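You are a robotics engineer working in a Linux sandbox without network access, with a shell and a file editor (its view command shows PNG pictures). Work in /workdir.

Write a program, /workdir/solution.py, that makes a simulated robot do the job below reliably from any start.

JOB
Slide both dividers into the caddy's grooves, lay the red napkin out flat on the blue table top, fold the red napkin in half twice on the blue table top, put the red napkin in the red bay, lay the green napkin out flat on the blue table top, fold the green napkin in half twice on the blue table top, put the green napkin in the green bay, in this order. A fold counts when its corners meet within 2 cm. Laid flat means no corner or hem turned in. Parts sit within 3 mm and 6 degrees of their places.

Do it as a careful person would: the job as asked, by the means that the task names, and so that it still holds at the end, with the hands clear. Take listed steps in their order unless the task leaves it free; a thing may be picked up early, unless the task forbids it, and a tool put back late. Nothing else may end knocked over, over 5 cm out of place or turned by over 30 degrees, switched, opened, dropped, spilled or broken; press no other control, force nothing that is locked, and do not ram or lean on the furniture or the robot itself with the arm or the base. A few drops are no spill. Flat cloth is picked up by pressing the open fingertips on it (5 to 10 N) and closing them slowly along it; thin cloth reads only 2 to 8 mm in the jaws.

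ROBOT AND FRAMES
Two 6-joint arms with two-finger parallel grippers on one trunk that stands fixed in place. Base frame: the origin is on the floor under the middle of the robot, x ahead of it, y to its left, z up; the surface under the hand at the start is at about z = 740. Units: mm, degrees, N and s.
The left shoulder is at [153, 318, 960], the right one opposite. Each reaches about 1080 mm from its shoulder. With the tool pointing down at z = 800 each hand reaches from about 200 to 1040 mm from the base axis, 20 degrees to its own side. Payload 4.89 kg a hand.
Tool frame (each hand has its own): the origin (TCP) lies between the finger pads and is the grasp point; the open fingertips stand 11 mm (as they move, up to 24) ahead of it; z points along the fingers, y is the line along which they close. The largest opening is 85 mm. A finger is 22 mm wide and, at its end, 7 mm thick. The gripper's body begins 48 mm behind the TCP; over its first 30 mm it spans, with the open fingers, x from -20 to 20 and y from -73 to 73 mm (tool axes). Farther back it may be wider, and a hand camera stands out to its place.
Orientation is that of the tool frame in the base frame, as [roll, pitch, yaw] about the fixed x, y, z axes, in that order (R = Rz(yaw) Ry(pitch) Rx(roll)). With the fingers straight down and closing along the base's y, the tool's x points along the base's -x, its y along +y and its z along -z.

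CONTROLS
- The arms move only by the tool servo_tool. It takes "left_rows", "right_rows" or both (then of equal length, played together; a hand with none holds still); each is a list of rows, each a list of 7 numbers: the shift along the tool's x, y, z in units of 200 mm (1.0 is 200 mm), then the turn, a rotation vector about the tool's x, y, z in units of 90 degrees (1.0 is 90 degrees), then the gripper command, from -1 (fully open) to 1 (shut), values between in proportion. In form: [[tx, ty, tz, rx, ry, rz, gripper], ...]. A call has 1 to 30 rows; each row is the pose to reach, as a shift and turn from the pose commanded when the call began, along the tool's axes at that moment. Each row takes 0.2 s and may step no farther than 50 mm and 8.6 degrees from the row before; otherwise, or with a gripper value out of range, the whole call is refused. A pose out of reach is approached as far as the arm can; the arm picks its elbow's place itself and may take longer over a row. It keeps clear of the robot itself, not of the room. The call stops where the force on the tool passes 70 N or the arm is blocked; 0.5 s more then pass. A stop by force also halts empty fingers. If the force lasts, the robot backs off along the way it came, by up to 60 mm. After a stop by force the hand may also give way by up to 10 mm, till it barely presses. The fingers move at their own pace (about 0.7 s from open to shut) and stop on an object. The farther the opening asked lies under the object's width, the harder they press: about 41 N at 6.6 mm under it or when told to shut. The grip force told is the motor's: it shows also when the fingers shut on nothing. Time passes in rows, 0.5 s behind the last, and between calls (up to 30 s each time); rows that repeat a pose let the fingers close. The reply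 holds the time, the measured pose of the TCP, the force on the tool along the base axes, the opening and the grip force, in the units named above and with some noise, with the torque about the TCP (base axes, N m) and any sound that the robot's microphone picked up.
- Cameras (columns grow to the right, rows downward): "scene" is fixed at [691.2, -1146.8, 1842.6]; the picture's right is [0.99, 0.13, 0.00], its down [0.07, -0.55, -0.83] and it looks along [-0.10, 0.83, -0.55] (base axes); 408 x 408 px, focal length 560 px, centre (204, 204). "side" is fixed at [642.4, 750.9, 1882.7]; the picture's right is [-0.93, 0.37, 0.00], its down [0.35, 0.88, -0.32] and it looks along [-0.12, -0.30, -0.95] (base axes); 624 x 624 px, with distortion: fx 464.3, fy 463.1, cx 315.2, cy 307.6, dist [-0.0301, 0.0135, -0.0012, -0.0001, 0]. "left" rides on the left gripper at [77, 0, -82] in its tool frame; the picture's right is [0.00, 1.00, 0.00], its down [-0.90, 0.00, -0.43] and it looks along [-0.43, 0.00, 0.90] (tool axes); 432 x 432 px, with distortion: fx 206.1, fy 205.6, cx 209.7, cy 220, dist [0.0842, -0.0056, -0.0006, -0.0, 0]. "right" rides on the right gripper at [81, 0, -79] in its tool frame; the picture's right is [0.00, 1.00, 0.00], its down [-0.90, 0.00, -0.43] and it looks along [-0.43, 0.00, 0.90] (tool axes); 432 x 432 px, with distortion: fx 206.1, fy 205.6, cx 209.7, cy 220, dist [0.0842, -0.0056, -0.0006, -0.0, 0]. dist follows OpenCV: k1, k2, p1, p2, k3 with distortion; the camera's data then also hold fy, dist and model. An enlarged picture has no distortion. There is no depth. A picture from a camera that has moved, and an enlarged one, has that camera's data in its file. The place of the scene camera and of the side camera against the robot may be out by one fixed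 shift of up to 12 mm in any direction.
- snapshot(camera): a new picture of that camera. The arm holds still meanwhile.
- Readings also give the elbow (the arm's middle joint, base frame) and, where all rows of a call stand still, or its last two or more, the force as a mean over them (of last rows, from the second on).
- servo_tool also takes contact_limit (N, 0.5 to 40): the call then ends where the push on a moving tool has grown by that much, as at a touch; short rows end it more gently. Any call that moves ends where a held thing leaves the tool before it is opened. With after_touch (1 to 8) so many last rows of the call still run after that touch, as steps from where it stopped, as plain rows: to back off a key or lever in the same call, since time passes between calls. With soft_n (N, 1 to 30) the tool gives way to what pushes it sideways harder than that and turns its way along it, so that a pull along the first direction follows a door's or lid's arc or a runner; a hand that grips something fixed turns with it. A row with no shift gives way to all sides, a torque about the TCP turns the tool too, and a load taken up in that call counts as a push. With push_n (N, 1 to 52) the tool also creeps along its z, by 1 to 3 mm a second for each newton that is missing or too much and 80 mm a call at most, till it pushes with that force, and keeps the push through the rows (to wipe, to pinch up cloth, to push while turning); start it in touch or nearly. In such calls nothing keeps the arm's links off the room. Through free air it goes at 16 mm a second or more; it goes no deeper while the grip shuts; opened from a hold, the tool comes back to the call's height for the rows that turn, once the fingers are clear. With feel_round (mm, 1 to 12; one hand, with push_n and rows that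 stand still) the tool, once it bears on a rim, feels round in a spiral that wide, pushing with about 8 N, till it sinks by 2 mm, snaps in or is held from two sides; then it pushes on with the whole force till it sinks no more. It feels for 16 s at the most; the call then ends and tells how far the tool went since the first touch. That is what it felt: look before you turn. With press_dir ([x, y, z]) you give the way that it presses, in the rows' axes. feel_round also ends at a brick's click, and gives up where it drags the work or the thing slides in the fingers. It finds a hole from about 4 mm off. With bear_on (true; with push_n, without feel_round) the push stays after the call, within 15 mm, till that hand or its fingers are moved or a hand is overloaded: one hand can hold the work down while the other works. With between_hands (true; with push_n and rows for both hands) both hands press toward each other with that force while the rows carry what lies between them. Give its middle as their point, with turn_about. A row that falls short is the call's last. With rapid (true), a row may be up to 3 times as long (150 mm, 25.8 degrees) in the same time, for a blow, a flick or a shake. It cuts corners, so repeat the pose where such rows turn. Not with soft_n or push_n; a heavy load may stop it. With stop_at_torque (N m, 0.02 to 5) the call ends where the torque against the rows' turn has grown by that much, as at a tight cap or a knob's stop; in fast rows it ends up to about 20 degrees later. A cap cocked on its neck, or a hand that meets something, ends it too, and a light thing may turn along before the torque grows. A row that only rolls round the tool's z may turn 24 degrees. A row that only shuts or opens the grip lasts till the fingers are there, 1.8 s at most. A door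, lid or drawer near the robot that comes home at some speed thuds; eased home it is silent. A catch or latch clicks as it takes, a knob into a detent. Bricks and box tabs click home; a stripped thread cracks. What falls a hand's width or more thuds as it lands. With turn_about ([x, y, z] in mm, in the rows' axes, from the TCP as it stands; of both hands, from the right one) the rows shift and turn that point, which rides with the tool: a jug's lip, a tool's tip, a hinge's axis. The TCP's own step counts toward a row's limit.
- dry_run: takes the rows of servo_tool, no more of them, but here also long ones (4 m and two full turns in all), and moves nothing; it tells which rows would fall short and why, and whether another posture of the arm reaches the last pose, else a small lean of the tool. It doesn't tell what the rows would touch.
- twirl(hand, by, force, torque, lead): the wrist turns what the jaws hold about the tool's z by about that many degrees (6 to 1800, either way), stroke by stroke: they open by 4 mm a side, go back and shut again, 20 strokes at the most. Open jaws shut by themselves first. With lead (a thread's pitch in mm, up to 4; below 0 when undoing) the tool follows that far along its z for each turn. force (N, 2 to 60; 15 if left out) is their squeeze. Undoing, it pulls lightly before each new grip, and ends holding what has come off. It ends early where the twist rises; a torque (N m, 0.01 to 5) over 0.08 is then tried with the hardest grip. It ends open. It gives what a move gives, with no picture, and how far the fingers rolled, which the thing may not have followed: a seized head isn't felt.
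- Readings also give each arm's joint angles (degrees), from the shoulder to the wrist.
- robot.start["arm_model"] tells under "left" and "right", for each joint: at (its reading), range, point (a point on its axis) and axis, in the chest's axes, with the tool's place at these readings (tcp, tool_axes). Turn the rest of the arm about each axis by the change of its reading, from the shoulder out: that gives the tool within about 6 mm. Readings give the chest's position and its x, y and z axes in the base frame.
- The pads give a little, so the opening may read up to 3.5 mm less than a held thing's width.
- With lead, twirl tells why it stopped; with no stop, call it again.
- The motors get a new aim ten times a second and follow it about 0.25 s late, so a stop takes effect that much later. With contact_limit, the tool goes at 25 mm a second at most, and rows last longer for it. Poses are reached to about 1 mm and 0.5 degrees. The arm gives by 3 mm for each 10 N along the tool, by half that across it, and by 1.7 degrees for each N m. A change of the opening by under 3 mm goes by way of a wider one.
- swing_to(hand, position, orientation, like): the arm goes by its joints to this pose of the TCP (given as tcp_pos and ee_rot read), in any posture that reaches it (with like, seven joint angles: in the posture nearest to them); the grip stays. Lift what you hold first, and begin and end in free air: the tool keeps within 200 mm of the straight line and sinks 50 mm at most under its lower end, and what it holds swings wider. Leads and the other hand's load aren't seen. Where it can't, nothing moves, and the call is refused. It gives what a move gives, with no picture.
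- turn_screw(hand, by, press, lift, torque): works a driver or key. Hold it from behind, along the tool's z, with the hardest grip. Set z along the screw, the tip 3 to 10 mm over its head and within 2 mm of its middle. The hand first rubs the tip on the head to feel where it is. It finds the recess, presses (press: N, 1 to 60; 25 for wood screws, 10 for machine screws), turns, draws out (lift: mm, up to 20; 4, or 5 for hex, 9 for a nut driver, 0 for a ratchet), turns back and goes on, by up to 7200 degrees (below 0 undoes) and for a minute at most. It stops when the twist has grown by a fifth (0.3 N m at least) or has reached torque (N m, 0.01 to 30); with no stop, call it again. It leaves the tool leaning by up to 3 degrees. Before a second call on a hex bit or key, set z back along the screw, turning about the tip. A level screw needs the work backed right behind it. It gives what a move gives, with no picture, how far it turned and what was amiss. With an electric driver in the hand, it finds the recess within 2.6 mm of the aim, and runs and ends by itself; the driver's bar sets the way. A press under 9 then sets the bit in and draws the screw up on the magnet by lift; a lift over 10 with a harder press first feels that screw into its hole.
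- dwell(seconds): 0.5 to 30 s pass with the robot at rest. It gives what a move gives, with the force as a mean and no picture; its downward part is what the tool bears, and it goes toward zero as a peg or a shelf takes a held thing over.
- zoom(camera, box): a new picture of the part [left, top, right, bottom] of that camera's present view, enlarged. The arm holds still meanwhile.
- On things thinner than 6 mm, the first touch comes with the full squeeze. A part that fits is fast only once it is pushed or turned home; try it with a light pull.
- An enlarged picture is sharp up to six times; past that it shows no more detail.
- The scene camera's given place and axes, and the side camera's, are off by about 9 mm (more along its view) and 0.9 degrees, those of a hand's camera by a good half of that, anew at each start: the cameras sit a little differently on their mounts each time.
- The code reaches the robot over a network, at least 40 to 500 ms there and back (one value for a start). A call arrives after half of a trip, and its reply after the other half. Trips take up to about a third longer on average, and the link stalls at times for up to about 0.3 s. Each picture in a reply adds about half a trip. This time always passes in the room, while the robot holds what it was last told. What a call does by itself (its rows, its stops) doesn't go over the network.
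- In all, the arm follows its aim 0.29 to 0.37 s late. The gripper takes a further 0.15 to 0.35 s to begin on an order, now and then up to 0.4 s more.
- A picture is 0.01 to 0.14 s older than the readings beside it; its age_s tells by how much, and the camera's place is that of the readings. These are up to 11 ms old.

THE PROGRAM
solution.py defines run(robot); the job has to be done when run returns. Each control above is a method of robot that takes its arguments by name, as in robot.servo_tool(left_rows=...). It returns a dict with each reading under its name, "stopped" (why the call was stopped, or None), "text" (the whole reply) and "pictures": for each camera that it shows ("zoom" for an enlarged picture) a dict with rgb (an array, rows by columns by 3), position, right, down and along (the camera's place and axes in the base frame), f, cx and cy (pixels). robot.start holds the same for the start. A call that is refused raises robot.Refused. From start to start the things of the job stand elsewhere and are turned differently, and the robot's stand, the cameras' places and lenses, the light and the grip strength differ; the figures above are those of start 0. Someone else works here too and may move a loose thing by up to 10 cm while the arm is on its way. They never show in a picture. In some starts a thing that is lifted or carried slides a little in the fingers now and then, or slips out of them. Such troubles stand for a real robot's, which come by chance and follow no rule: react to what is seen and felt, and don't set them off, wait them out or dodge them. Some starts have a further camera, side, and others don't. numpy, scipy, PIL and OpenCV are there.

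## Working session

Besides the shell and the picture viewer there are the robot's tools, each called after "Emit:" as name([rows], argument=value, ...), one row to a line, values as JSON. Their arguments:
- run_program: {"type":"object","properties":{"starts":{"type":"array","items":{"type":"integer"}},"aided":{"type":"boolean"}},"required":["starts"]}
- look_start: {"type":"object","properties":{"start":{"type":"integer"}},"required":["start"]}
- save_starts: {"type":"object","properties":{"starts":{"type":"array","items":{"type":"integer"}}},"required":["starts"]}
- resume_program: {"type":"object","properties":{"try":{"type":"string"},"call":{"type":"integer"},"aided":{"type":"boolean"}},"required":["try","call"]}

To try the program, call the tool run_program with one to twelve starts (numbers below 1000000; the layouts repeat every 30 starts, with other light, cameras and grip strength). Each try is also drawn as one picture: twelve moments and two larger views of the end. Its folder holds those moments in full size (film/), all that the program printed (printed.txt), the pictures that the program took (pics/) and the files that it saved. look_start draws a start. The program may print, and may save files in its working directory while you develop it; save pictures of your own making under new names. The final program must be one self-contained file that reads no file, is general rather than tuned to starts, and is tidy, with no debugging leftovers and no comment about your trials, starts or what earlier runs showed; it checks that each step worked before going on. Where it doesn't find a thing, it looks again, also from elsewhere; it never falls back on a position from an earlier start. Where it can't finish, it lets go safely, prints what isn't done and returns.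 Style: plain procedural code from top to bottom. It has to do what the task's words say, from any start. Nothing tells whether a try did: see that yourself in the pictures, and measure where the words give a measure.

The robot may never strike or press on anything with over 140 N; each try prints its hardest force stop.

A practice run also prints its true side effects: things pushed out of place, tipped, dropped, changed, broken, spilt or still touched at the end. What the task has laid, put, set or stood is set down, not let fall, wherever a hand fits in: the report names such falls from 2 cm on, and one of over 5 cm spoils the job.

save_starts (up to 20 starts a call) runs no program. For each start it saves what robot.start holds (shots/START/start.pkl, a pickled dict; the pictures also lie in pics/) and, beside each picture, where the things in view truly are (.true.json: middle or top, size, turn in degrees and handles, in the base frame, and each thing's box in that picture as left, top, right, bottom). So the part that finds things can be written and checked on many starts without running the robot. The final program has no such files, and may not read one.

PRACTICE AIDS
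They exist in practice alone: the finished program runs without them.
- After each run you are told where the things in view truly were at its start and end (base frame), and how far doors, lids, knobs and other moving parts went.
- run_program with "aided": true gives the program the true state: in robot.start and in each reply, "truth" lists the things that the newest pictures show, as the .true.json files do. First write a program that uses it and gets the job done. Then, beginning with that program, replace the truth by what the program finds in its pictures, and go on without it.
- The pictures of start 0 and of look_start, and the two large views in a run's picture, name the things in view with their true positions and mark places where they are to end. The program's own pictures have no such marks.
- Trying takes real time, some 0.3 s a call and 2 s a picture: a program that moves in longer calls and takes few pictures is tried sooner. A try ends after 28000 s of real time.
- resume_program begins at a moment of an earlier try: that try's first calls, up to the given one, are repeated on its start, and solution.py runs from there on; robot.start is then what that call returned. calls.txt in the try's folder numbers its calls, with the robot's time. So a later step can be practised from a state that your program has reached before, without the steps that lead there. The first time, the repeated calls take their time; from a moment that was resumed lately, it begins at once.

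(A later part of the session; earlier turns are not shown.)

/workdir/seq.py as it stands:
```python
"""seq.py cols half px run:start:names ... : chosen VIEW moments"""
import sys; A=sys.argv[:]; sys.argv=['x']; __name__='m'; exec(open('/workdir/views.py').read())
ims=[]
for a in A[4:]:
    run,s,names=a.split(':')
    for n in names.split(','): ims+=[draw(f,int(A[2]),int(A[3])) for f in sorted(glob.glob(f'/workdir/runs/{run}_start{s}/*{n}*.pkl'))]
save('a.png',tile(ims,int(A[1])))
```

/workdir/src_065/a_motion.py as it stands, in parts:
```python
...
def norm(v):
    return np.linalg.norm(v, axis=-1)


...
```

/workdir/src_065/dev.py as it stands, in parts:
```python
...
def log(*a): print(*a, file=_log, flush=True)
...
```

View /workdir/v/a.png

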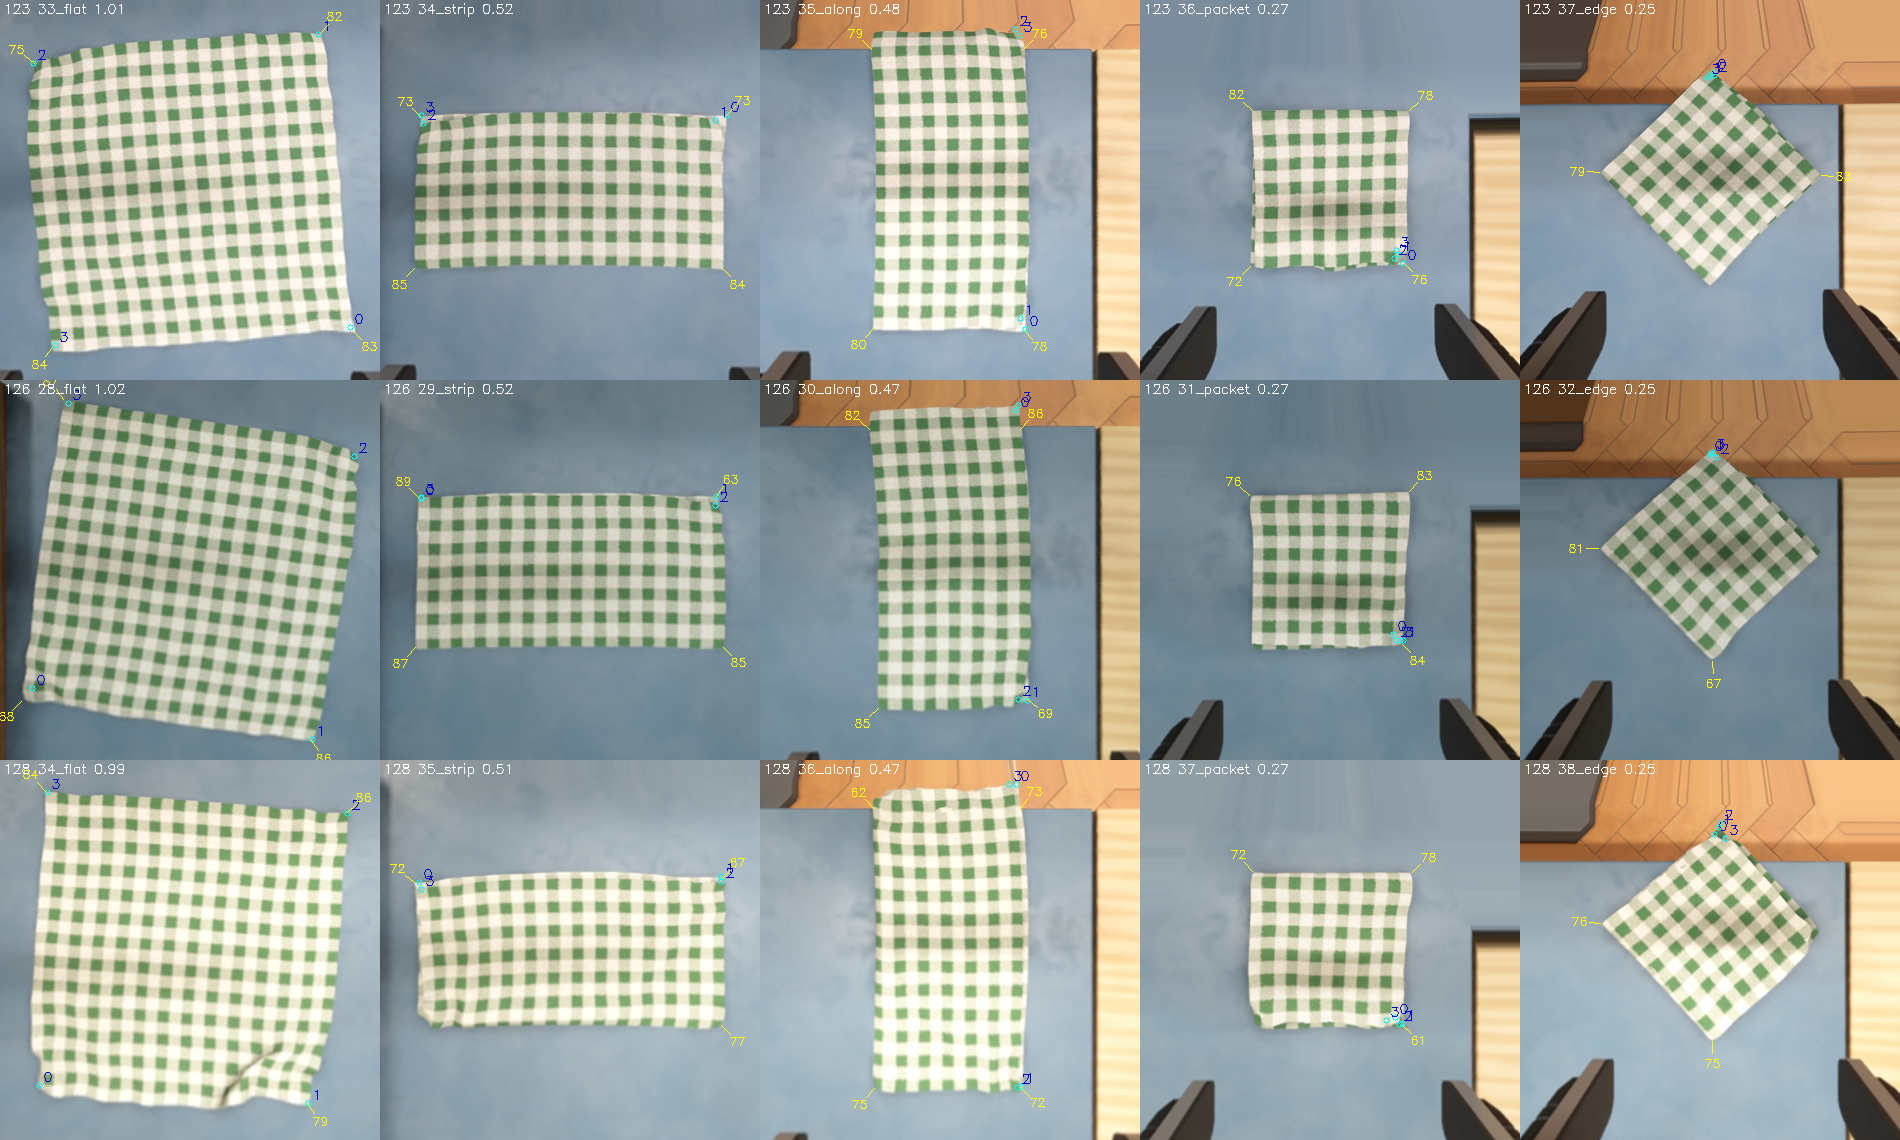

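```bash
cd /workdir && python3 seq.py 6 190 320 065:120:04_laid,05_laid,06_laid,26_flat,27_laid,28_laid 065:121:04_laid,05_laid,06_laid,07_laid,08_laid 065:129:15_bay 065:122:24_laid,25_laid,26_laid 065:126:04_laid,05_laid,06_laid 065:123:24_laid,25_laid 065:125:04_laid,05_laid,06_laid,33_laid; grep -a -A3 "STATE.* in " runs/065_start129/log.txt; grep -a "box" runs/065_start129/log.txt | sed -n 5,9p
```

```text
STATE 490 in [[409, 102, 792], [406, 96, 789], [411, 106, 792], [410, 103, 791]] 12.0 792.0 [3.4]
498 [1262] VIEW 15_bay None None
       ([[397, 121, 750], [395, 110, 752], [391, 125, 748], [398, 123, 749]], 0.23, 774.0)
STATE 498 bay [[397, 121, 750], [395, 110, 752], [391, 125, 748], [398, 123, 749]] 16.0 774.0 []
373 [844] box (array([544., 364.]), 90.0, array([308., 156.])) 1.0
396 [917] box (array([464.4, 716.9]), 0.9654569625854492, array([278.6, 155.4])) 1.0
430 [1042] box (array([526.7, 718. ]), 0.46744662523269653, array([153.8, 156.7])) 1.01
461 [1115] box (array([393.7, 735.4]), 43.967533111572266, array([156.4, 154.5])) 0.94
498 [1262] box (array([463.6,  45. ]), 0.8792479634284973, array([151.8, 147.8])) 0.97
```

View /workdir/v/a.png

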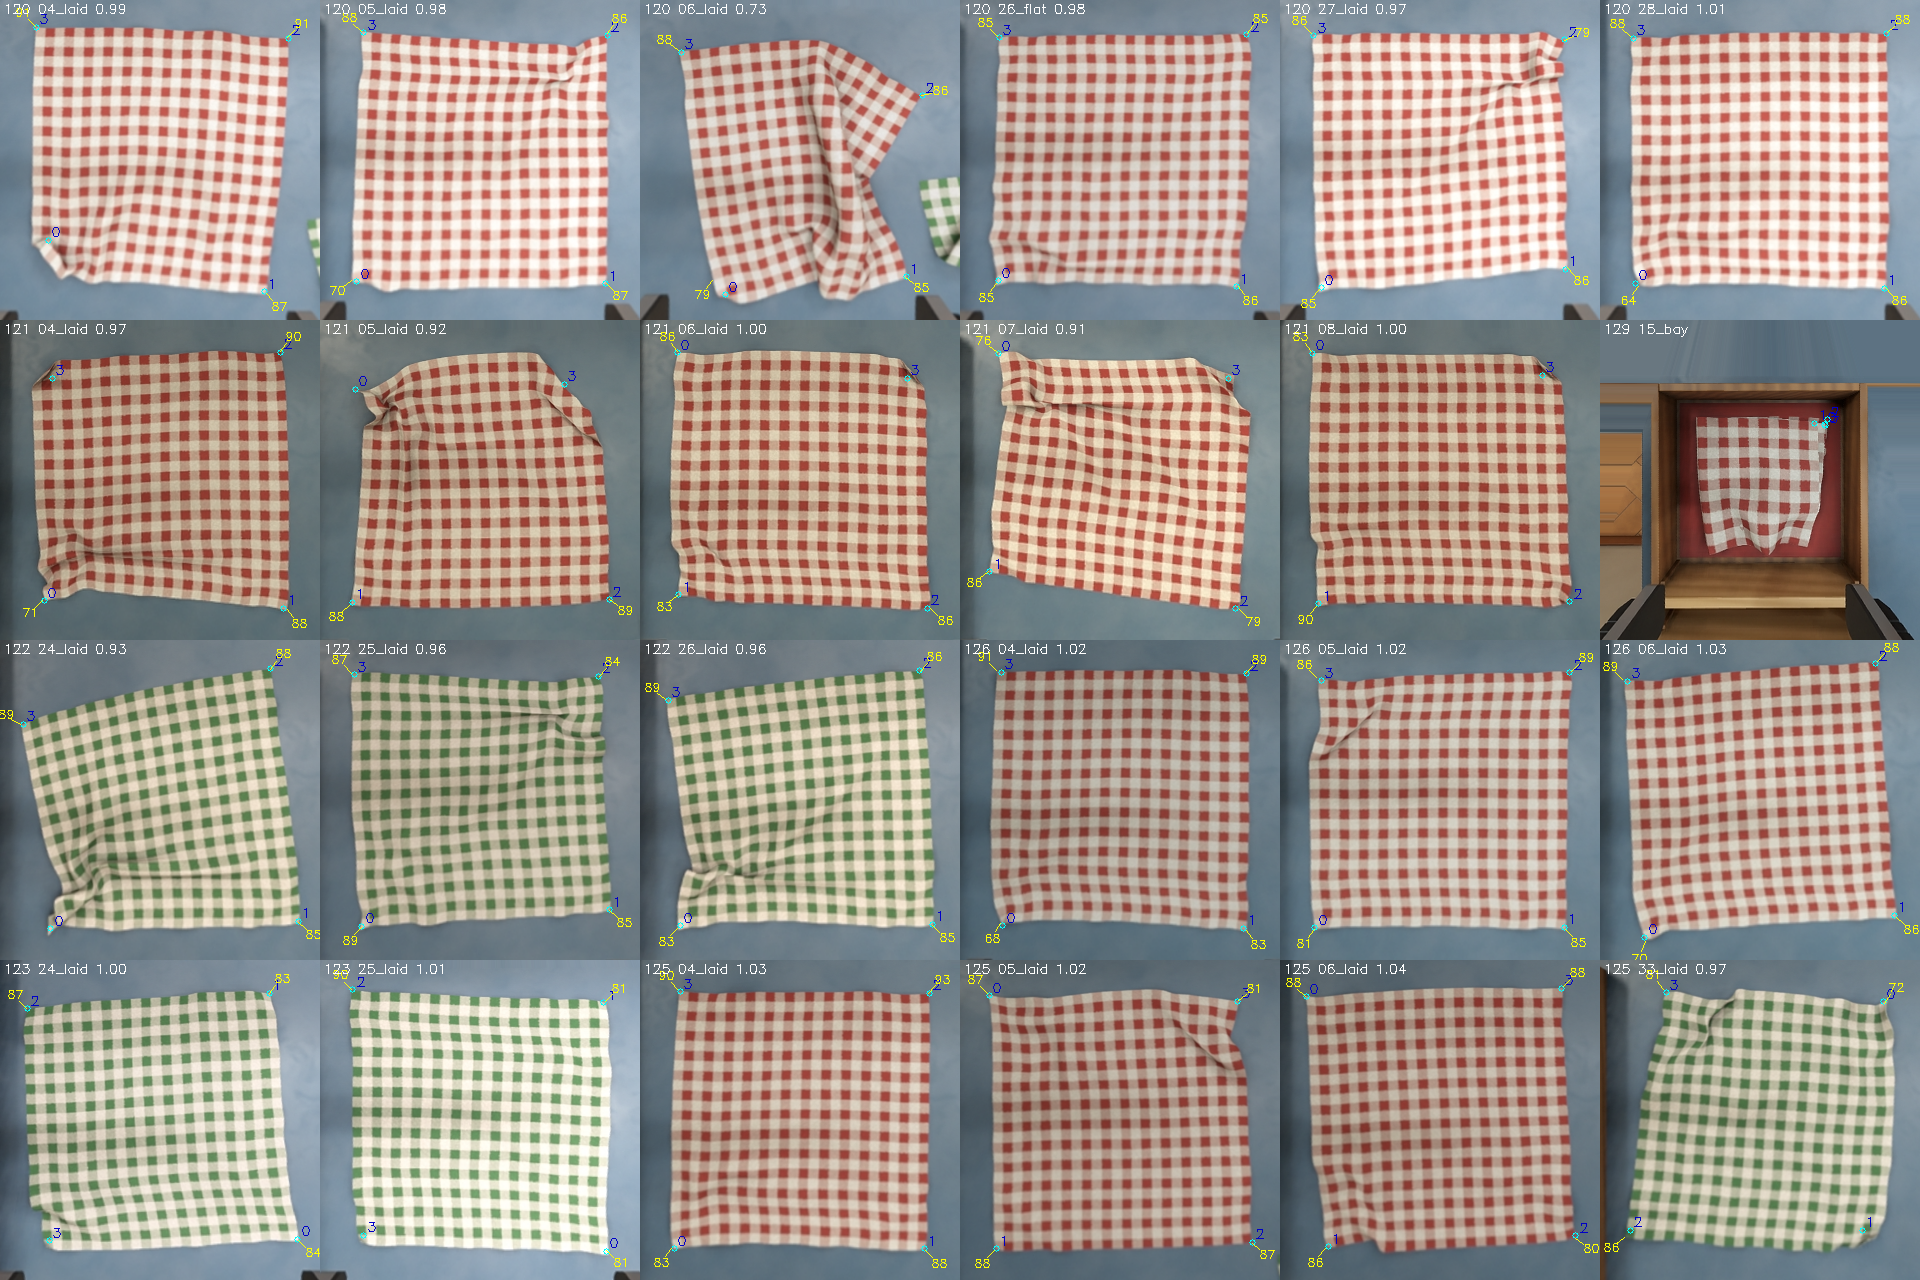

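```bash
cd /workdir && python3 brief.py 064 | cut -c1-700; sed -n '/^def lay_out/,/^def spread_out/p' src_064/h_napkin.py; sed -n '/^def smooth_out/,/^def trail/p' src_064/g_handle.py; nproc
```

```text
#108g 01_heap@477:.26 r160 hems[98. 81.] t0.18/0.34 02_draw:.32 g16/52/45 03_kite:.25 L346 [139.  90.] 04_tria:.38 sharp 05_laid:.82 r90 FAR30 STOP:slip 06_laid:.75 r150 NEAR30 07_laid:.81 r180 FAR30 STOP:slip PUT STOP:slip 
     08_heap@813:.46 r213 hems[74. 48.] t0.70/0.72 g62/22/0 09_kite:.13 L284 [58. 88.] 10_tria:.43 sharp
#109g 01_heap@180:.26 r157 hems[98. 81.] t0.18/0.33 02_draw:.32 g16/52/45 03_kite:.24 L356 [51. 71.] 04_tria:.58 sharp 05_laid:.89 r173 FAR30 06_laid:.85 r79 NEAR42 PUT 07_laid:.78 r312 FAR30 08_laid:.85 r103 hems[218. 285.] t0.74/0.75 g16/52/45 09_kite:.21 L326 [0. 0.] 10_tria:.51 sharp 11_laid:.92 r170 NEAR42
#110g 01_heap@218:.26 r160 hems[100.  81.] t0.20/0.34 02_draw:.32 g16/52/45 03_kite:.22 L350 [37. 53.] 04_tria:.55 sharp 05_laid:.94 r196 NEAR42 06_laid:1.03 r0 SMOOTH hems[ 58. 272.] t0.80/0.81 g40/40/0 07_kite:.2 L333 [113.  37.] 08_tria:.45 sharp 
     09_heap@617:.51 r251 FAR30 STOP:slip PUT 
     10_heap@716:.37 r234 hems[68. 67.] t0.31/0.37
#111g 01_heap@186:.26 r161 hems[100.  81.] t0.18/0.32 02_draw:.32 g16/52/45 03_kite:.25 L343 [76. 76.] 04_tria:.67 sharp 05_laid:.76 r138 NEAR42 06_laid:1.03 r4 SMOOTH hems[132. 287.] t0.77/0.77 g40/40/0 PUT 
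     07_heap@439:.27 r168 hems[0. 0.] t0.59/0.44 g40/40/0 08_kite:.24 L295 [0. 0.] 09_tria:.5 sharp 
     10_heap@564:.27 r164 hems[40. 60.] t0.12/0.26 11_draw:.31 g40/40/0 STOP:slip PUT 
     12_heap@622:.18 r112 hems[0. 0.] t0.15/0.16 g40/40/0 13_kite:.17 L281 [63. 63.]
#112g 01_heap@203:.26 r161 hems[98. 81.] t0.16/0.32 02_draw:.32 g16/52/45 03_kite:.2 L319 [60. 73.] 04_tria:.55 sharp 05_laid:.91 r222 NEAR42 06_laid:1.04 r0 SMOOTH hems[287. 288.] t0.76/0.77 g40/40/0 PUT 07_laid:.99 r76 NEAR42 08_laid:.98 r80 FAR42 09_laid:.93 r9 NEAR42 10_laid:.91 r36 FAR42 11_laid:.91 r53 NEAR42 12_laid:.9 r62 hems[0. 0.] t0.67/0.74 g40/40/0 13_kite:.19 L315 [45. 42.]
#113g 01_heap@208:.27 r162 hems[100.  81.] t0.20/0.35 02_draw:.32 g16/52/45 03_kite:.29 L352 [0. 0.] 04_tria:.46 sharp 05_laid:.86 r204 NEAR30 06_laid:.79 r449 FAR42 07_laid:.99 r16 SMOOTH hems[285. 285.] t0.79/0.80 g40/40/0 08_kite:.27 L342 [0. 0.] 09_tria:.43 sharp 10_laid:.72 r341 FAR30
#114g 01_heap@314:.27 r161 hems[100.  81.] t0.18/0.34 02_draw:.32 g16/52/45 03_kite:.21 L304 [0. 0.] 04_tria:.82 sharp 05_laid:.98 r65 FAR42 06_laid:.97 r109 FAR42 07_laid:.84 r195 NEAR42 08_laid:.81 r174 NEAR30 STOP:force STOP:reach rightjoint 3 at its end  09_laid:.74 r257 hems[0. 0.] t0.80/0.69 g40/40/0 10_kite:.28 L366 [0. 0.]
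#115g 01_heap@257:.26 r162 hems[100.  81.] t0.17/0.32 02_draw:.32 g16/52/45 03_kite:.29 L371 [101. 132.] 04_tria:.39 sharp 
     05_heap@428:.51 r129 FAR30 
     06_heap@487:.53 r343 FAR30 
     07_heap@549:.5 r318 hems[216.  52.] t0.39/0.64 g58/18/-45 08_kite:.28 L382 [ 22. 108.] 09_tria:.45 blunt
#116g 01_heap@392:.27 r161 hems[100.  80.] t0.19/0.38 02_draw:.31 g16/52/45 STOP:slip PUT 
     03_heap@448:.27 r166 hems[113.  39.] t0.73/0.64 g58/18/-45 04_kite:.22 L354 [75. 31.] 05_tria:.44 blunt 06_laid:.9 r260 NEAR42 07_laid:1.03 r1 SMOOTH hems[287. 274.] t0.81/0.81 g40/40/0 08_kite:.22 L333 [46. 87.] 09_tria:.48 sharp 10_laid:1.03 r4 SMOOTH hems[285. 288.] t0.79/0.79 g40/40/0 11_kite:.36 L339 [0. 0.] 12_tria:.62 sharp 13_laid:.97 r33 SMOOTH hems[262. 287.] t0.78/0.80 g40/40/0 14_kite:.36 L336 [0. 0.]
#117g 01_heap@176:.27 r163 hems[100.  81.] t0.20/0.28 02_draw:.32 g16/52/45 03_kite:.2 L326 [78. 40.] 04_tria:.59 sharp 
     05_heap@334:.61 r194 hems[198.  98.] t0.75/0.74 g58/18/-45 06_kite:.26 L363 [81. 90.] 07_tria:.57 sharp 08_laid:.98 r36 SMOOTH hems[286. 249.] t0.76/0.75 g40/40/0 09_kite:.4 L305 [0. 0.] 10_tria:.48 sharp STOP:slip PUT 
     11_heap@597:.38 r249 hems[57. 66.] t0.50/0.32 g62/22/0 12_kite:.22 L300 [0. 0.]
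#118g 01_heap@187:.26 r161 hems[98. 80.] t0.18/0.34 02_draw:.32 g16/52/45 03_kite:.24 L348 [114.  78.] 04_tria:.41 sharp 05_laid:.85 r403 NEAR42 06_laid:1.03 r4 SMOOTH hems[ 79. 287.] t0.78/0.81 g40/40/0 07_kite:.24 L334 [30. 64.] 08_tria:.46 sharp 09_laid:.92 r165 FAR42 10_laid:.76 r534 NEAR30 STOP:reach rightjoint 3 at its end 
#119g 01_heap@192:.26 r159 hems[98. 81.] t0.18/0.36 02_draw:.32 g16/52/45 03_kite:.2 L340 [71. 42.] 04_tria:.44 sharp 05_laid:.82 r266 NEAR42 STOP:slip 06_laid:1.02 r12 SMOOTH hems[ 45. 276.] t0.78/0.78 g40/40/0 07_kite:.22 L335 [112.  95.] 08_tria:.5 sharp 09_laid:.87 r377 NEAR42 STOP:slip PUT 10_laid:.88 r252 FAR42 11_laid:.95 r53 NEAR42 PUT 
     12_heap@717:.26 r155 hems[48. 42.] t0.16/0.39 13_draw:.28 g62/22/0
def lay_out(gap, far):
    """Hang the napkin from two corners and draw it over the table, so that these end at its far side or at its near side."""
    z, edge = world['z'], world['table'][0][0]
    turn, start = (45, 400) if far else (135, 720)
    between = aim['left'][:2] - aim['right'][:2]
    halfway = aim['right'][:2] + np.clip(norm(between), 180, gap - 6) * towards((heading(between) + 90) / 2)
    if not carry({'left': [to(halfway, z + 125), to((start, LANE + gap / 2), z + 320, -turn)],
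                  'right': [to(z=z + 125), to((start, LANE - gap / 2), z + 320, turn)]}, 35):
        return False
    if not shake(*HANDS):
        return False
    if far:
        way = (-45, 320, -25), (-40, 130, -25), (50, 90, -20), (265, 60, 0), (365, 50, 0), (415, 33, 0), (415, 6, 0)
    else:
        way = (440, 320, 0), (435, 275, 0), (325, 225, 0), (175, 60, 0), (125, 33, 0), (125, 6, 0)
    if not carry({hand: [to((edge + ahead, LANE + side * gap / 2), z + height, lean=(lean, 0)) for ahead, height, lean in way]
                  for hand, side in (('left', 1), ('right', -1))}, 30):
        return False
    smooth_out({'left': towards(turn), 'right': towards(-turn)}, 58, 10 if far else -10)
    return True


def spread_out(colour, view):
def smooth_out(slides, opening, pull=0):
    """Undo a pinch: open the fingers on the table, with the inner one still, so that the cloth is spread again."""
    spots = {hand: spot(aim[hand][:2], aim[hand][3], slide) for hand, slide in slides.items()}
    move({hand: finger_path(place, [0], 1.5) for hand, place in spots.items()}, step=3)
    move({hand: finger_path(place, np.repeat(np.arange(6, opening + 1, 6), 2), 2) for hand, place in spots.items()})
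    if pull:
        go_all(slides, to(by=(pull, 0, 0)), step=6)
    go_all(slides, to(by=(0, 0, 12)), to(by=(0, 0, 60)), step=15)


def trail(hand, length=390, twist=0):
2
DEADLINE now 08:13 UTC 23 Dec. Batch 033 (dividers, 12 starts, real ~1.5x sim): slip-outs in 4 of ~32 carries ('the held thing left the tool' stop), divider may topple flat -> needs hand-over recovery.
Divider pivots in jaws (<6 N at one end) -> 12 deg trap. Held/seated divider hides felt inner edges -> measure caddy with empty hand above the middle. Table touch with shut fingers gave one 70 N spike -> dropped (table z=740 always).
Arm static error up to 1-3 mm after a move (no ringing), settle needs a loop. Overexposed cameras exist (start 3 left).
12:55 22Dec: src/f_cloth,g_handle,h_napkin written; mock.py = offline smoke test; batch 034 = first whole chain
```

```bash
cd /workdir && for r in 058 059 060 061 062 063; do echo == $r; ls -d runs/${r}_* 2>/dev/null | wc -l; python3 brief.py $r 2>/dev/null | grep -a "^#[0-9]*r" | cut -c1-260; done; grep -a -B12 -A3 "VIEW 24_laid" runs/065_start122/log.txt | cut -c1-220
```

```text
== 058
12
#60r 01_heap@149:.33 g62/22 02_kite:.25 L346 [ 66. 131.] 03_tria:.48 04_laid:1.02 r39 c0 c3 07_laid:.98 r66 c3 c3 10_laid:1.04 r0 c1 c2 c11 14_side:.27 h2.0 I c9 16_side:.26 h2.5 U2.5^12 c27 c1
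#61r 01_heap@179:.33 g62/22 02_kite:.34 L349 [179. 117.] 03_tria:.61 04_laid:1.04 r0 c2 c11 07_side:.25 h10.0 S c27 09_side:.31 h0.5 I c19 11_side:.31 h1.5 U1.7^12 c16 13_side:.34 h2.8 U1.5^7 c12 15_laid:1.03 r0 c2 c1 c0 c11 20_side:.25 h1.0 I c4 22_flat:1.03 
#62r 01_heap@145:.33 g62/22 02_kite:.31 L341 [ 83. 149.] 03_tria:.4 PUT PUT 
#63r 01_heap@158:.33 02_draw:.39 g62/22 03_kite:.23 L319 [ 82. 109.] 04_tria:.56 05_laid:1.02 r33 c3 c1 08_laid:.75 r553 c16 10_side:.26 h6.5 S c18 12_side:.29 h6.8 S c13 14_side:.33 h5.5 S c11 16_side:.37 h5.2 S c8 c2
#64r 01_heap@145:.33 02_draw:.39 g62/22 03_kite:.24 L328 [ 82. 135.] 04_tria:.57 05_laid:1.0 r32 c1 c1 08_laid:1.03 r5 c3 c5 c1 c2 13_flat:1.03 r6 14_stri@380:.53 <4,9> STOP:slip 15_alon:.47 s1.9 16_pack:.27 <<22>>
#65r 01_heap@191:.33 02_draw:.39 g62/22 03_kite:.19 L289 [0. 0.] g40/40 04_kite:.18 L291 [78. 99.] g62/22 05_kite:.29 L338 [137.  45.]
#66r 01_heap@159:.33 g62/22 02_kite:.28 L346 [ 78. 140.] 03_tria:.58 04_laid:1.02 r24 c1 c2 c4 c3 09_flat:1.02 r22 10_stri@322:.53 <4,12> STOP:slip 11_alon:.48 s2.3 12_pack:.27 <<12>> STOP:slip 13_edge:.24 s3.9 14_bay:None <<17>> 
#67r 01_heap@195:.33 g62/22 02_kite:.29 L337 [114. 134.] 03_tria:.57 04_laid:1.02 r4 c1 c2 c10 08_side:.27 h2.8 I c9 10_side:.27 h3.2 U2.2^8 c9 c3 13_laid:1.03 r7 c8 15_side:.27 h3.2 I c3 c4 c1 c3 20_flat:1.02 r7
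#68r 01_heap@136:.33 g62/22 02_kite:.34 L346 [ 87. 151.] 03_tria:.45 04_laid:1.03 r1 c2 c23 07_side:.24 h1.0 I c13 09_side:.25 h3.2 U1.6^8 c4 c0 c1 13_flat:1.05 r0 14_stri@341:.54 <2,7> STOP:slip 15_alon:.49 s2.0 16_pack:.27 <<6>> STOP:slip 17_edge:.25 s3.9
#69r 01_heap@138:.33 02_draw:.35 g62/22 03_kite:.27 L320 [102. 105.] 04_tria:.54 05_laid:1.01 r29 c5 c22 08_side:.24 h1.2 I c10 10_side:.25 h5.2 S c22 12_side:.3 h0.5 U1.7^8 c5 c8 15_side:.19 h0.5 I c5 c2 18_flat:1.03 r0 19_stri@412:.53 <5,8> STOP:slip 20_alon
#70r 01_heap@154:.33 02_draw:.39 g62/22 03_kite:.28 L336 [108. 116.] 04_tria:.53 05_laid:1.0 r32 c3 c35 08_side:.24 h1.2 I c4 STOP:force 10_laid:.96 r103 c6 c1 13_laid:1.0 r20 c4 c3 c9 17_side:.26 h2.2 I c9 19_side:.25 h1.8 U1.6^8 c11 c5
#71r 01_heap@148:.33 02_draw:.34 g62/22 03_kite:.29 L347 [ 90. 113.] 04_tria:.41 PUT PUT 
== 059
1
== 060
12
#72r 01_heap@353:.33 g22/60 02_kite:.38 L358 [ 89. 167.] 03_tria:.5 04_laid:1.04 PUT 
#73r 01_heap@152:.33 g20/58 02_kite:.24 L296 [0. 0.] PUT 
#74r 01_heap@152:.33 g18/58 02_kite:.2 L292 [0. 0.] PUT 
#75r 01_heap@267:.33 g32/50 PUT 
#76r 01_heap@179:.33 g22/60 02_kite:.28 L352 [140.  57.] 03_tria:.44 04_laid:.56 PUT 
#77r 01_heap@155:.33 g20/58 02_kite:.28 L362 [135.  79.] 03_tria:.49 04_laid:.5 PUT 
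#78r 01_heap@458:.33 g18/58 02_kite:.17 L254 [ 88. 114.] PUT 
#79r 01_heap@272:.33 g32/50 STOP:slip PUT 
#80r 01_heap@193:.33 g22/60 02_kite:.26 L316 [0. 0.] PUT 
#81r 01_heap@184:.33 g20/58 02_kite:.21 L250 [0. 0.] PUT 
#82r 01_heap@152:.33 g18/58 02_kite:.13 L229 [64. 48.] PUT 
#83r 01_heap@148:.33 g32/50 STOP:slip PUT 
== 061
12
#84r 01_heap@150:.33 r217 hems[78. 59.] t0.57/0.34 g62/22/0 02_kite:.24 L334 [ 87. 148.] 03_tria:.55 04_laid:1.03 r0 c1 c7 07_side:.26 h7.0 S c4 c1 c1 11_flat:1.04 r0 12_stri@347:.53 <1,12> STOP:slip 13_alon:.48 s2.3 14_pack:.27 <<3>> 15_edge:.25 s3.8 16_bay:N
#85r 01_heap@140:.33 r215 hems[78. 59.] t0.59/0.34 g62/22/0 02_kite:.32 L346 [132. 107.] 03_tria:.58 04_laid:1.03 r2 c2 c17 07_side:.27 h1.2 I c8 09_side:.28 h4.0 U1.7^8 c5 c2 c0 13_flat:1.04 r1 14_stri@348:.54 <2,9> STOP:slip 15_alon:.5 STOP:reach leftthe arm
#86r 01_heap@183:.33 r217 hems[76. 59.] t0.57/0.32 g62/22/0 02_kite:.32 L348 [120.  75.] 03_tria:.55 04_laid:1.02 r27 c1 c23 07_side:.25 h1.8 I c10 09_side:.26 h6.0 S c18 11_side:.32 h1.8 U1.6^8 c4 c11 14_side:.26 h6.2 S c13 16_side:.27 h4.0 I c1 c1 19_flat:1.
#87r 01_heap@186:.33 r215 hems[78. 59.] t0.57/0.34 g62/22/0 02_kite:.28 L344 [ 93. 117.] 03_tria:.57 04_laid:1.02 r9 c0 c1 c2 c1 09_flat:1.02 r9 10_stri@395:.53 <4,8> STOP:slip 11_alon:.44 STOP:force s36.5 STOP:force PUT STOP:force STOP:force STOP:force 
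#88r 01_heap@159:.33 r218 hems[78. 59.] t0.58/0.33 g62/22/0 02_kite:.29 L345 [ 93. 144.] 03_tria:.6 04_laid:1.02 r24 c2 c3 c4 c4 09_flat:1.02 r24 10_stri@337:.53 <2,3> STOP:slip 11_alon:.47 s2.3 12_pack:.27 <<6>> 13_edge:.25 s3.8 14_bay:None <<11>> 
#89r 01_heap@356:.33 r210 hems[75. 58.] t0.56/0.33 g62/22/0 02_kite:.3 L347 [120. 161.] 03_tria:.63 04_laid:1.01 r21 c1 c2 c4 c4 09_flat:1.01 r22 10_stri@542:.58 <22,39> STOP:slip 11_alon:.49 s2.3 12_pack:.27 <<54>> 13_edge:.25 s2.8 14_bay:None <<253>> 
#90r 01_heap@228:.33 r219 hems[76. 59.] t0.58/0.32 g62/22/0 02_kite:.29 L343 [ 90. 126.] 03_tria:.58 04_laid:1.04 r2 c1 c2 c2 c3 09_flat:1.04 r2 10_stri@409:.53 <6,6> STOP:slip 11_alon:.48 s2.3 12_pack:.28 <<6>> STOP:slip 13_edge:.25 s3.5 14_bay:None <<9>> 
#91r 01_heap@141:.33 r211 hems[75. 59.] t0.53/0.32 g62/22/0 02_kite:.29 L345 [ 91. 152.] 03_tria:.56 04_laid:.98 r105 T178 STOP:slip 05_turn:.72 T115 06_turn:.67 T119 07_turn:.66 PUT 
#92r 01_heap@189:.33 r217 hems[78. 59.] t0.53/0.31 g62/22/0 02_kite:.31 L344 [140.  90.] 03_tria:.58 04_laid:.97 r78 T-178 STOP:slip 05_turn:.62 PUT 
#93r 01_heap@235:.33 r210 hems[75. 57.] t0.55/0.33 g62/22/0 02_kite:.18 L323 [0. 0.] 03_tria:.45 
#94r 01_heap@238:.33 r211 hems[75. 60.] t0.55/0.29 g62/22/0 02_kite:.3 L341 [ 90. 119.] 03_tria:.57 04_laid:1.03 r0 c1 c22 07_side:.23 h1.2 I c6 cNone c2 11_flat:.88 r295 T171 STOP:slip 12_turn:.67 T-130 STOP:slip 13_turn:.6 PUT 
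#95r 01_heap@158:.34 r221 hems[76. 60.] t0.58/0.33 g62/22/0 02_kite:.3 L345 [ 81. 138.] 03_tria:.48 04_laid:1.03 r11 c3 c1 c5 c5 09_flat:1.03 r12 10_stri@349:.53 <3,9> STOP:slip 11_alon:.48 s2.3 12_pack:.28 <<9>> 13_edge:.26 s4.1 14_bay:None <<20>> 
== 062
12
== 063
1
655 [1618] VIEW 23_triangle 0.45 [([560.0, 344.0], -174, 0.92)]
       ([[363, 170, 756], [554, 346, 757], [398, 527, 753], [483, 248, 741]], 0.44, 774.0)
655 [1618] apexes [{'tip': array([559.9, 344.1]), 'inward': -173.7066588284659, 'score': 0.9197218302695827}, {'tip': array([564.5, 345.7]), 'inward': -172.51662291128665, 'short': 6.102677671278261, 'skew': 0.0306868802
655 [1618] note sharp
666 [1665] shut {'left': (1.9, 5.9, 2.1, 43.1)}
       ([[365, 162, 752], [521, 342, 744], [398, 527, 753], [483, 248, 741]], 0.41, 779.0)
669 [1684] carried {'left': ([400.0, 463.0, 1060.0], 2.1), 'right': ([400.0, 267.0, 1060.0], 1.9)}
       ([[453, 228, 1045], [409, 479, 1036], [366, 457, 818], [380, 180, 917]], 0.23, 1085.0)
676 [1718] carried {'left': ([712.0, 463.0, 773.0], 2.1), 'right': ([712.0, 267.0, 773.0], 1.9)}
       ([[757, 224, 761], [723, 479, 749], [461, 472, 741], [543, 183, 745]], 0.79, 799.0)
678 [1730] carried {'left': ([712.0, 463.0, 745.0], 2.1), 'right': ([712.0, 267.0, 745.0], 1.9)}
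       ([[757, 223, 752], [730, 486, 741], [458, 473, 741], [542, 183, 745]], 0.8, 773.0)
701 [1774] VIEW 24_laid 0.93 [([539.0, 187.0], 61, 0.89), ([472.0, 483.0], -38, 0.89), ([774.0, 517.0], -132, 0.86)]
       ([[781, 223, 752], [772, 517, 741], [472, 484, 741], [538, 190, 745]], 0.89, 768.0)
701 [1774] box (array([639.4, 356.7]), 8.774052619934082, array([291.4, 296.5])) 0.97
701 [1774] note r191
```

```bash
cd /workdir && ls runs/065_start122 | head -30; head -5 runs/065_start122/calls.txt; wc -l runs/065_start122/calls.txt; cat runs/065_start122/printed.txt | head
```

```text
01_heap.pkl
02_kite.pkl
03_triangle.pkl
04_laid.pkl
05_corner.pkl
06_corner.pkl
07_side.pkl
08_corner.pkl
09_side.pkl
10_corner.pkl
11_corner.pkl
12_corner.pkl
13_flat.pkl
14_strip.pkl
15_along.pkl
16_packet.pkl
17_edge.pkl
18_bay.pkl
19_bay.pkl
20_heap.pkl
21_drawn.pkl
22_kite.pkl
23_triangle.pkl
24_laid.pkl
25_laid.pkl
26_laid.pkl
27_laid.pkl
28_corner.pkl
29_corner.pkl
30_corner.pkl
1 1.2 s servo_tool
2 4.2 s servo_tool
3 6.9 s servo_tool
4 7.2 s zoom
5 10.3 s servo_tool
470 runs/065_start122/calls.txt
```

```bash
cd /workdir && cat > /tmp/p.py <<'E'
import re,glob,numpy as np,sys
for f in sorted(glob.glob('/workdir/runs/0[56]*_start*/log.txt')):
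    run=f.split('/')[3]
    if int(run[:3])<int(sys.argv[1]): continue
    L=open(f,errors='ignore').read().split('\n'); line=''
    for i,l in enumerate(L):
        if 'VIEW' in l and '_flat' in l:
            try: c=np.array(eval(L[i+1].strip())[0])
            except Exception: continue
            m=c[:,:2].mean(0); order=[int(np.argmax((c[:,:2]-m)@d)) for d in ((-1,1),(-1,-1),(1,-1),(1,1))]
            flat='flat z(NL,NR,FR,FL)=%s top%d'%((c[order,2]-741).tolist(), eval(L[i+1].strip())[2]-741)
        st=re.match(r'STATE \d+ (strip|packet|bay) (\[\[.*\]\]) ([\d.]+) ([\d.]+)',l)
        if st:
            c=np.array(eval(st[2])); D=lambda c:np.sort(np.linalg.norm(c[:,None]-c,axis=2)[np.triu_indices(4,1)])
            if st[1]=='strip':
                if line: print(line)
                line='%s %-42s strip %2d/%2d'%(run,flat,D(c)[1],D(c[:,:2])[1])
            else: line+=' | %s %2d/%2d z%s'%(st[1][0],D(c)[-1],D(c[:,:2])[-1],(c[order,2]-(741 if st[1]=='packet' else 747)).tolist())
    if line: print(line)
E
python3 /tmp/p.py 58; ls runs/065_start122 | grep -v pkl; ls runs/*.* 2>/dev/null | tail
```

```text
058_start64 flat z(NL,NR,FR,FL)=[0, 0, 7, 0] top15     strip  9/ 5 | p 22/19 z[1, 1, 13, 0]
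058_start66 flat z(NL,NR,FR,FL)=[0, 0, 2, 0] top14     strip 12/12 | p 12/12 z[0, 3, 7, 0] | b 17/16 z[0, 3, 5, 0]
058_start68 flat z(NL,NR,FR,FL)=[0, 8, 1, 0] top8      strip  7/ 3 | p  6/ 4 z[0, 1, 5, 0]
058_start69 flat z(NL,NR,FR,FL)=[6, 0, 0, 11] top11    strip  8/ 5
061_start84 flat z(NL,NR,FR,FL)=[0, 11, 0, 3] top11    strip 12/ 5 | p  3/ 3 z[0, 1, 2, 0] | b  5/ 4 z[1, 2, 3, 0]
061_start85 flat z(NL,NR,FR,FL)=[0, 6, 0, 5] top6      strip  9/ 6
061_start85 flat z(NL,NR,FR,FL)=[1, 0, 3, 11] top11    strip  8/ 8 | p 15/11 z[1, 11, 14, 0] | b 19/ 7 z[12, 16, 18, -1]
061_start86 flat z(NL,NR,FR,FL)=[0, 0, 7, 0] top7      strip  6/ 6 | p 11/ 6 z[0, 7, 11, 0] | b 17/ 8 z[8, 15, 16, -1]
061_start87 flat z(NL,NR,FR,FL)=[0, 6, 0, 4] top10     strip  8/ 5
061_start87 flat z(NL,NR,FR,FL)=[0, 2, 0, 4] top8      strip  5/ 5 | p 13/13 z[0, 2, 3, 0] | b 17/15 z[12, 9, 10, -1]
061_start88 flat z(NL,NR,FR,FL)=[0, 0, 0, 0] top11     strip  3/ 2 | p  6/ 6 z[0, 1, 2, 0] | b 11/11 z[1, 1, 2, 0]
061_start88 flat z(NL,NR,FR,FL)=[0, 12, 0, 2] top16    strip 17/17 | p 14/10 z[0, 1, 11, 0] | b 14/13 z[1, 1, 5, 0]
061_start89 flat z(NL,NR,FR,FL)=[0, 0, 0, 3] top15     strip 39/39 | p 54/53 z[0, 1, 9, 0] | b 253/253 z[0, 20, -6, 0]
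061_start89 flat z(NL,NR,FR,FL)=[0, 3, 0, 2] top19     strip  6/ 3 | p  9/ 9 z[1, 5, 4, 0]
061_start90 flat z(NL,NR,FR,FL)=[0, 3, 0, 1] top9      strip  6/ 6 | p  6/ 6 z[0, 1, 2, 0] | b  9/ 8 z[1, 2, 3, 0]
061_start91 flat z(NL,NR,FR,FL)=[0, 5, 3, 0] top9      strip  6/ 2 | p  8/ 7 z[0, 3, 7, 0] | b 12/10 z[5, 10, 12, 4]
061_start94 flat z(NL,NR,FR,FL)=[2, 0, 0, 5] top7      strip  9/ 9 | p  6/ 5 z[2, 3, 4, 0]
061_start95 flat z(NL,NR,FR,FL)=[0, 4, 1, 6] top20     strip  9/ 3 | p  9/ 9 z[0, 1, 3, 0] | b 20/20 z[1, 3, 4, 0]
062_start96 flat z(NL,NR,FR,FL)=[3, 0, 0, 10] top12    strip  5/ 5 | p 11/ 9 z[1, 7, 7, 0] | b 13/13 z[1, 7, 7, 0] | b 13/13 z[1, 5, 5, 0]
065_start120 flat z(NL,NR,FR,FL)=[0, 2, 1, 2] top11     strip  3/ 3 | p 15/11 z[0, 5, 10, 0] | b 19/18 z[1, 7, 11, 0] | b 18/18 z[1, 7, 9, -1]
065_start121 flat z(NL,NR,FR,FL)=[15, 0, 4, 0] top15    strip 14/11 | p 12/11 z[9, 10, 16, 9] | b 17/17 z[7, 7, 12, 9] | b 18/17 z[6, 6, 11, 8]
065_start121 flat z(NL,NR,FR,FL)=[8, 0, 2, 7] top13     strip 10/ 6 | p 13/13 z[7, 6, 12, 0] | b 18/17 z[8, 4, 10, 0] | b 17/17 z[7, 4, 9, 0]
065_start122 flat z(NL,NR,FR,FL)=[0, 0, 0, 2] top5      strip  2/ 2 | p  4/ 3 z[1, 1, 4, 0] | b  9/ 8 z[1, 2, 4, 0] | b  9/ 8 z[1, 2, 4, 0]
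065_start122 flat z(NL,NR,FR,FL)=[0, 6, 3, 0] top7      strip 11/ 8 | p 10/ 6 z[1, 1, 10, 0] | b 11/ 8 z[1, 2, 9, 0] | b 10/ 8 z[1, 2, 8, 0]
065_start123 flat z(NL,NR,FR,FL)=[0, 0, 0, 3] top8      strip  5/ 5 | p  7/ 6 z[1, 1, 2, 0] | b 15/ 9 z[7, 12, 12, 0] | b 12/11 z[0, 3, 4, 0]
065_start123 flat z(NL,NR,FR,FL)=[6, 0, 8, 7] top8      strip 15/12 | p 25/14 z[9, 9, 21, 0] | b 24/18 z[7, 9, 16, 0] | b 24/18 z[7, 8, 16, 0]
065_start125 flat z(NL,NR,FR,FL)=[5, 3, 0, 0] top11     strip  7/ 4 | p  9/ 9 z[0, 1, 4, 0] | b 14/13 z[2, 2, 4, 0] | b 14/13 z[2, 3, 4, 0]
065_start126 flat z(NL,NR,FR,FL)=[0, 9, 0, 3] top9      strip 10/ 6 | p  6/ 5 z[1, 0, 3, 0] | b  5/ 4 z[1, 1, 5, 0] | b  3/ 3 z[1, 1, 3, 0]
065_start126 flat z(NL,NR,FR,FL)=[0, 13, 17, 0] top17   strip 10/ 9 | p 23/11 z[1, 1, 20, 0] | b 27/21 z[1, 4, 17, 0] | b 26/21 z[1, 3, 16, 0]
065_start127 flat z(NL,NR,FR,FL)=[11, 0, 0, 11] top11   strip 10/ 2 | p 11/11 z[5, 3, 5, 0] | b  8/ 7 z[2, 4, 5, 0] | b  7/ 7 z[1, 3, 5, 0]
065_start128 flat z(NL,NR,FR,FL)=[2, 0, 5, 0] top11     strip  6/ 6 | p 11/ 5 z[6, 16, 13, 6] | b 10/10 z[5, 9, 8, 6] | b 10/10 z[5, 8, 7, 6]
065_start128 flat z(NL,NR,FR,FL)=[8, 6, 0, 0] top20     strip  8/ 7 | p 16/16 z[6, 1, 7, 2] | b 21/21 z[11, 3, 6, 4] | b 21/21 z[10, 2, 6, 4]
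065_start129 flat z(NL,NR,FR,FL)=[9, 1, 1, 0] top12     strip 10/ 6 | p  9/ 9 z[2, 4, 6, 2] | b 16/15 z[2, 3, 5, 1]
065_start130 flat z(NL,NR,FR,FL)=[0, 9, 4, 3] top9      strip 13/ 9 | p 11/ 5 z[0, 1, 9, -1] | b  9/ 6 z[1, 1, 7, 0] | b  7/ 5 z[1, 1, 6, 0]
065_start130 flat z(NL,NR,FR,FL)=[3, 1, 1, 4] top9      strip  9/ 7 | p 11/ 4 z[0, 7, 11, 0] | b 15/12 z[1, 7, 10, 0] | b 15/12 z[1, 6, 10, 0]
065_start131 flat z(NL,NR,FR,FL)=[0, 12, 0, 3] top12    strip 17/11 | p  5/ 3 z[0, 1, 4, 0] | b  7/ 6 z[1, 1, 4, 0] | b  7/ 7 z[1, 1, 3, 0]
065_start131 flat z(NL,NR,FR,FL)=[0, 7, 0, 0] top15     strip  9/ 6 | p  9/ 9 z[1, 1, 1, 0] | b 11/11 z[1, 2, 3, 0] | b 11/11 z[1, 2, 3, 0]
calls.txt
film
film.png
log.txt
pics
printed.txt
solution.py
```

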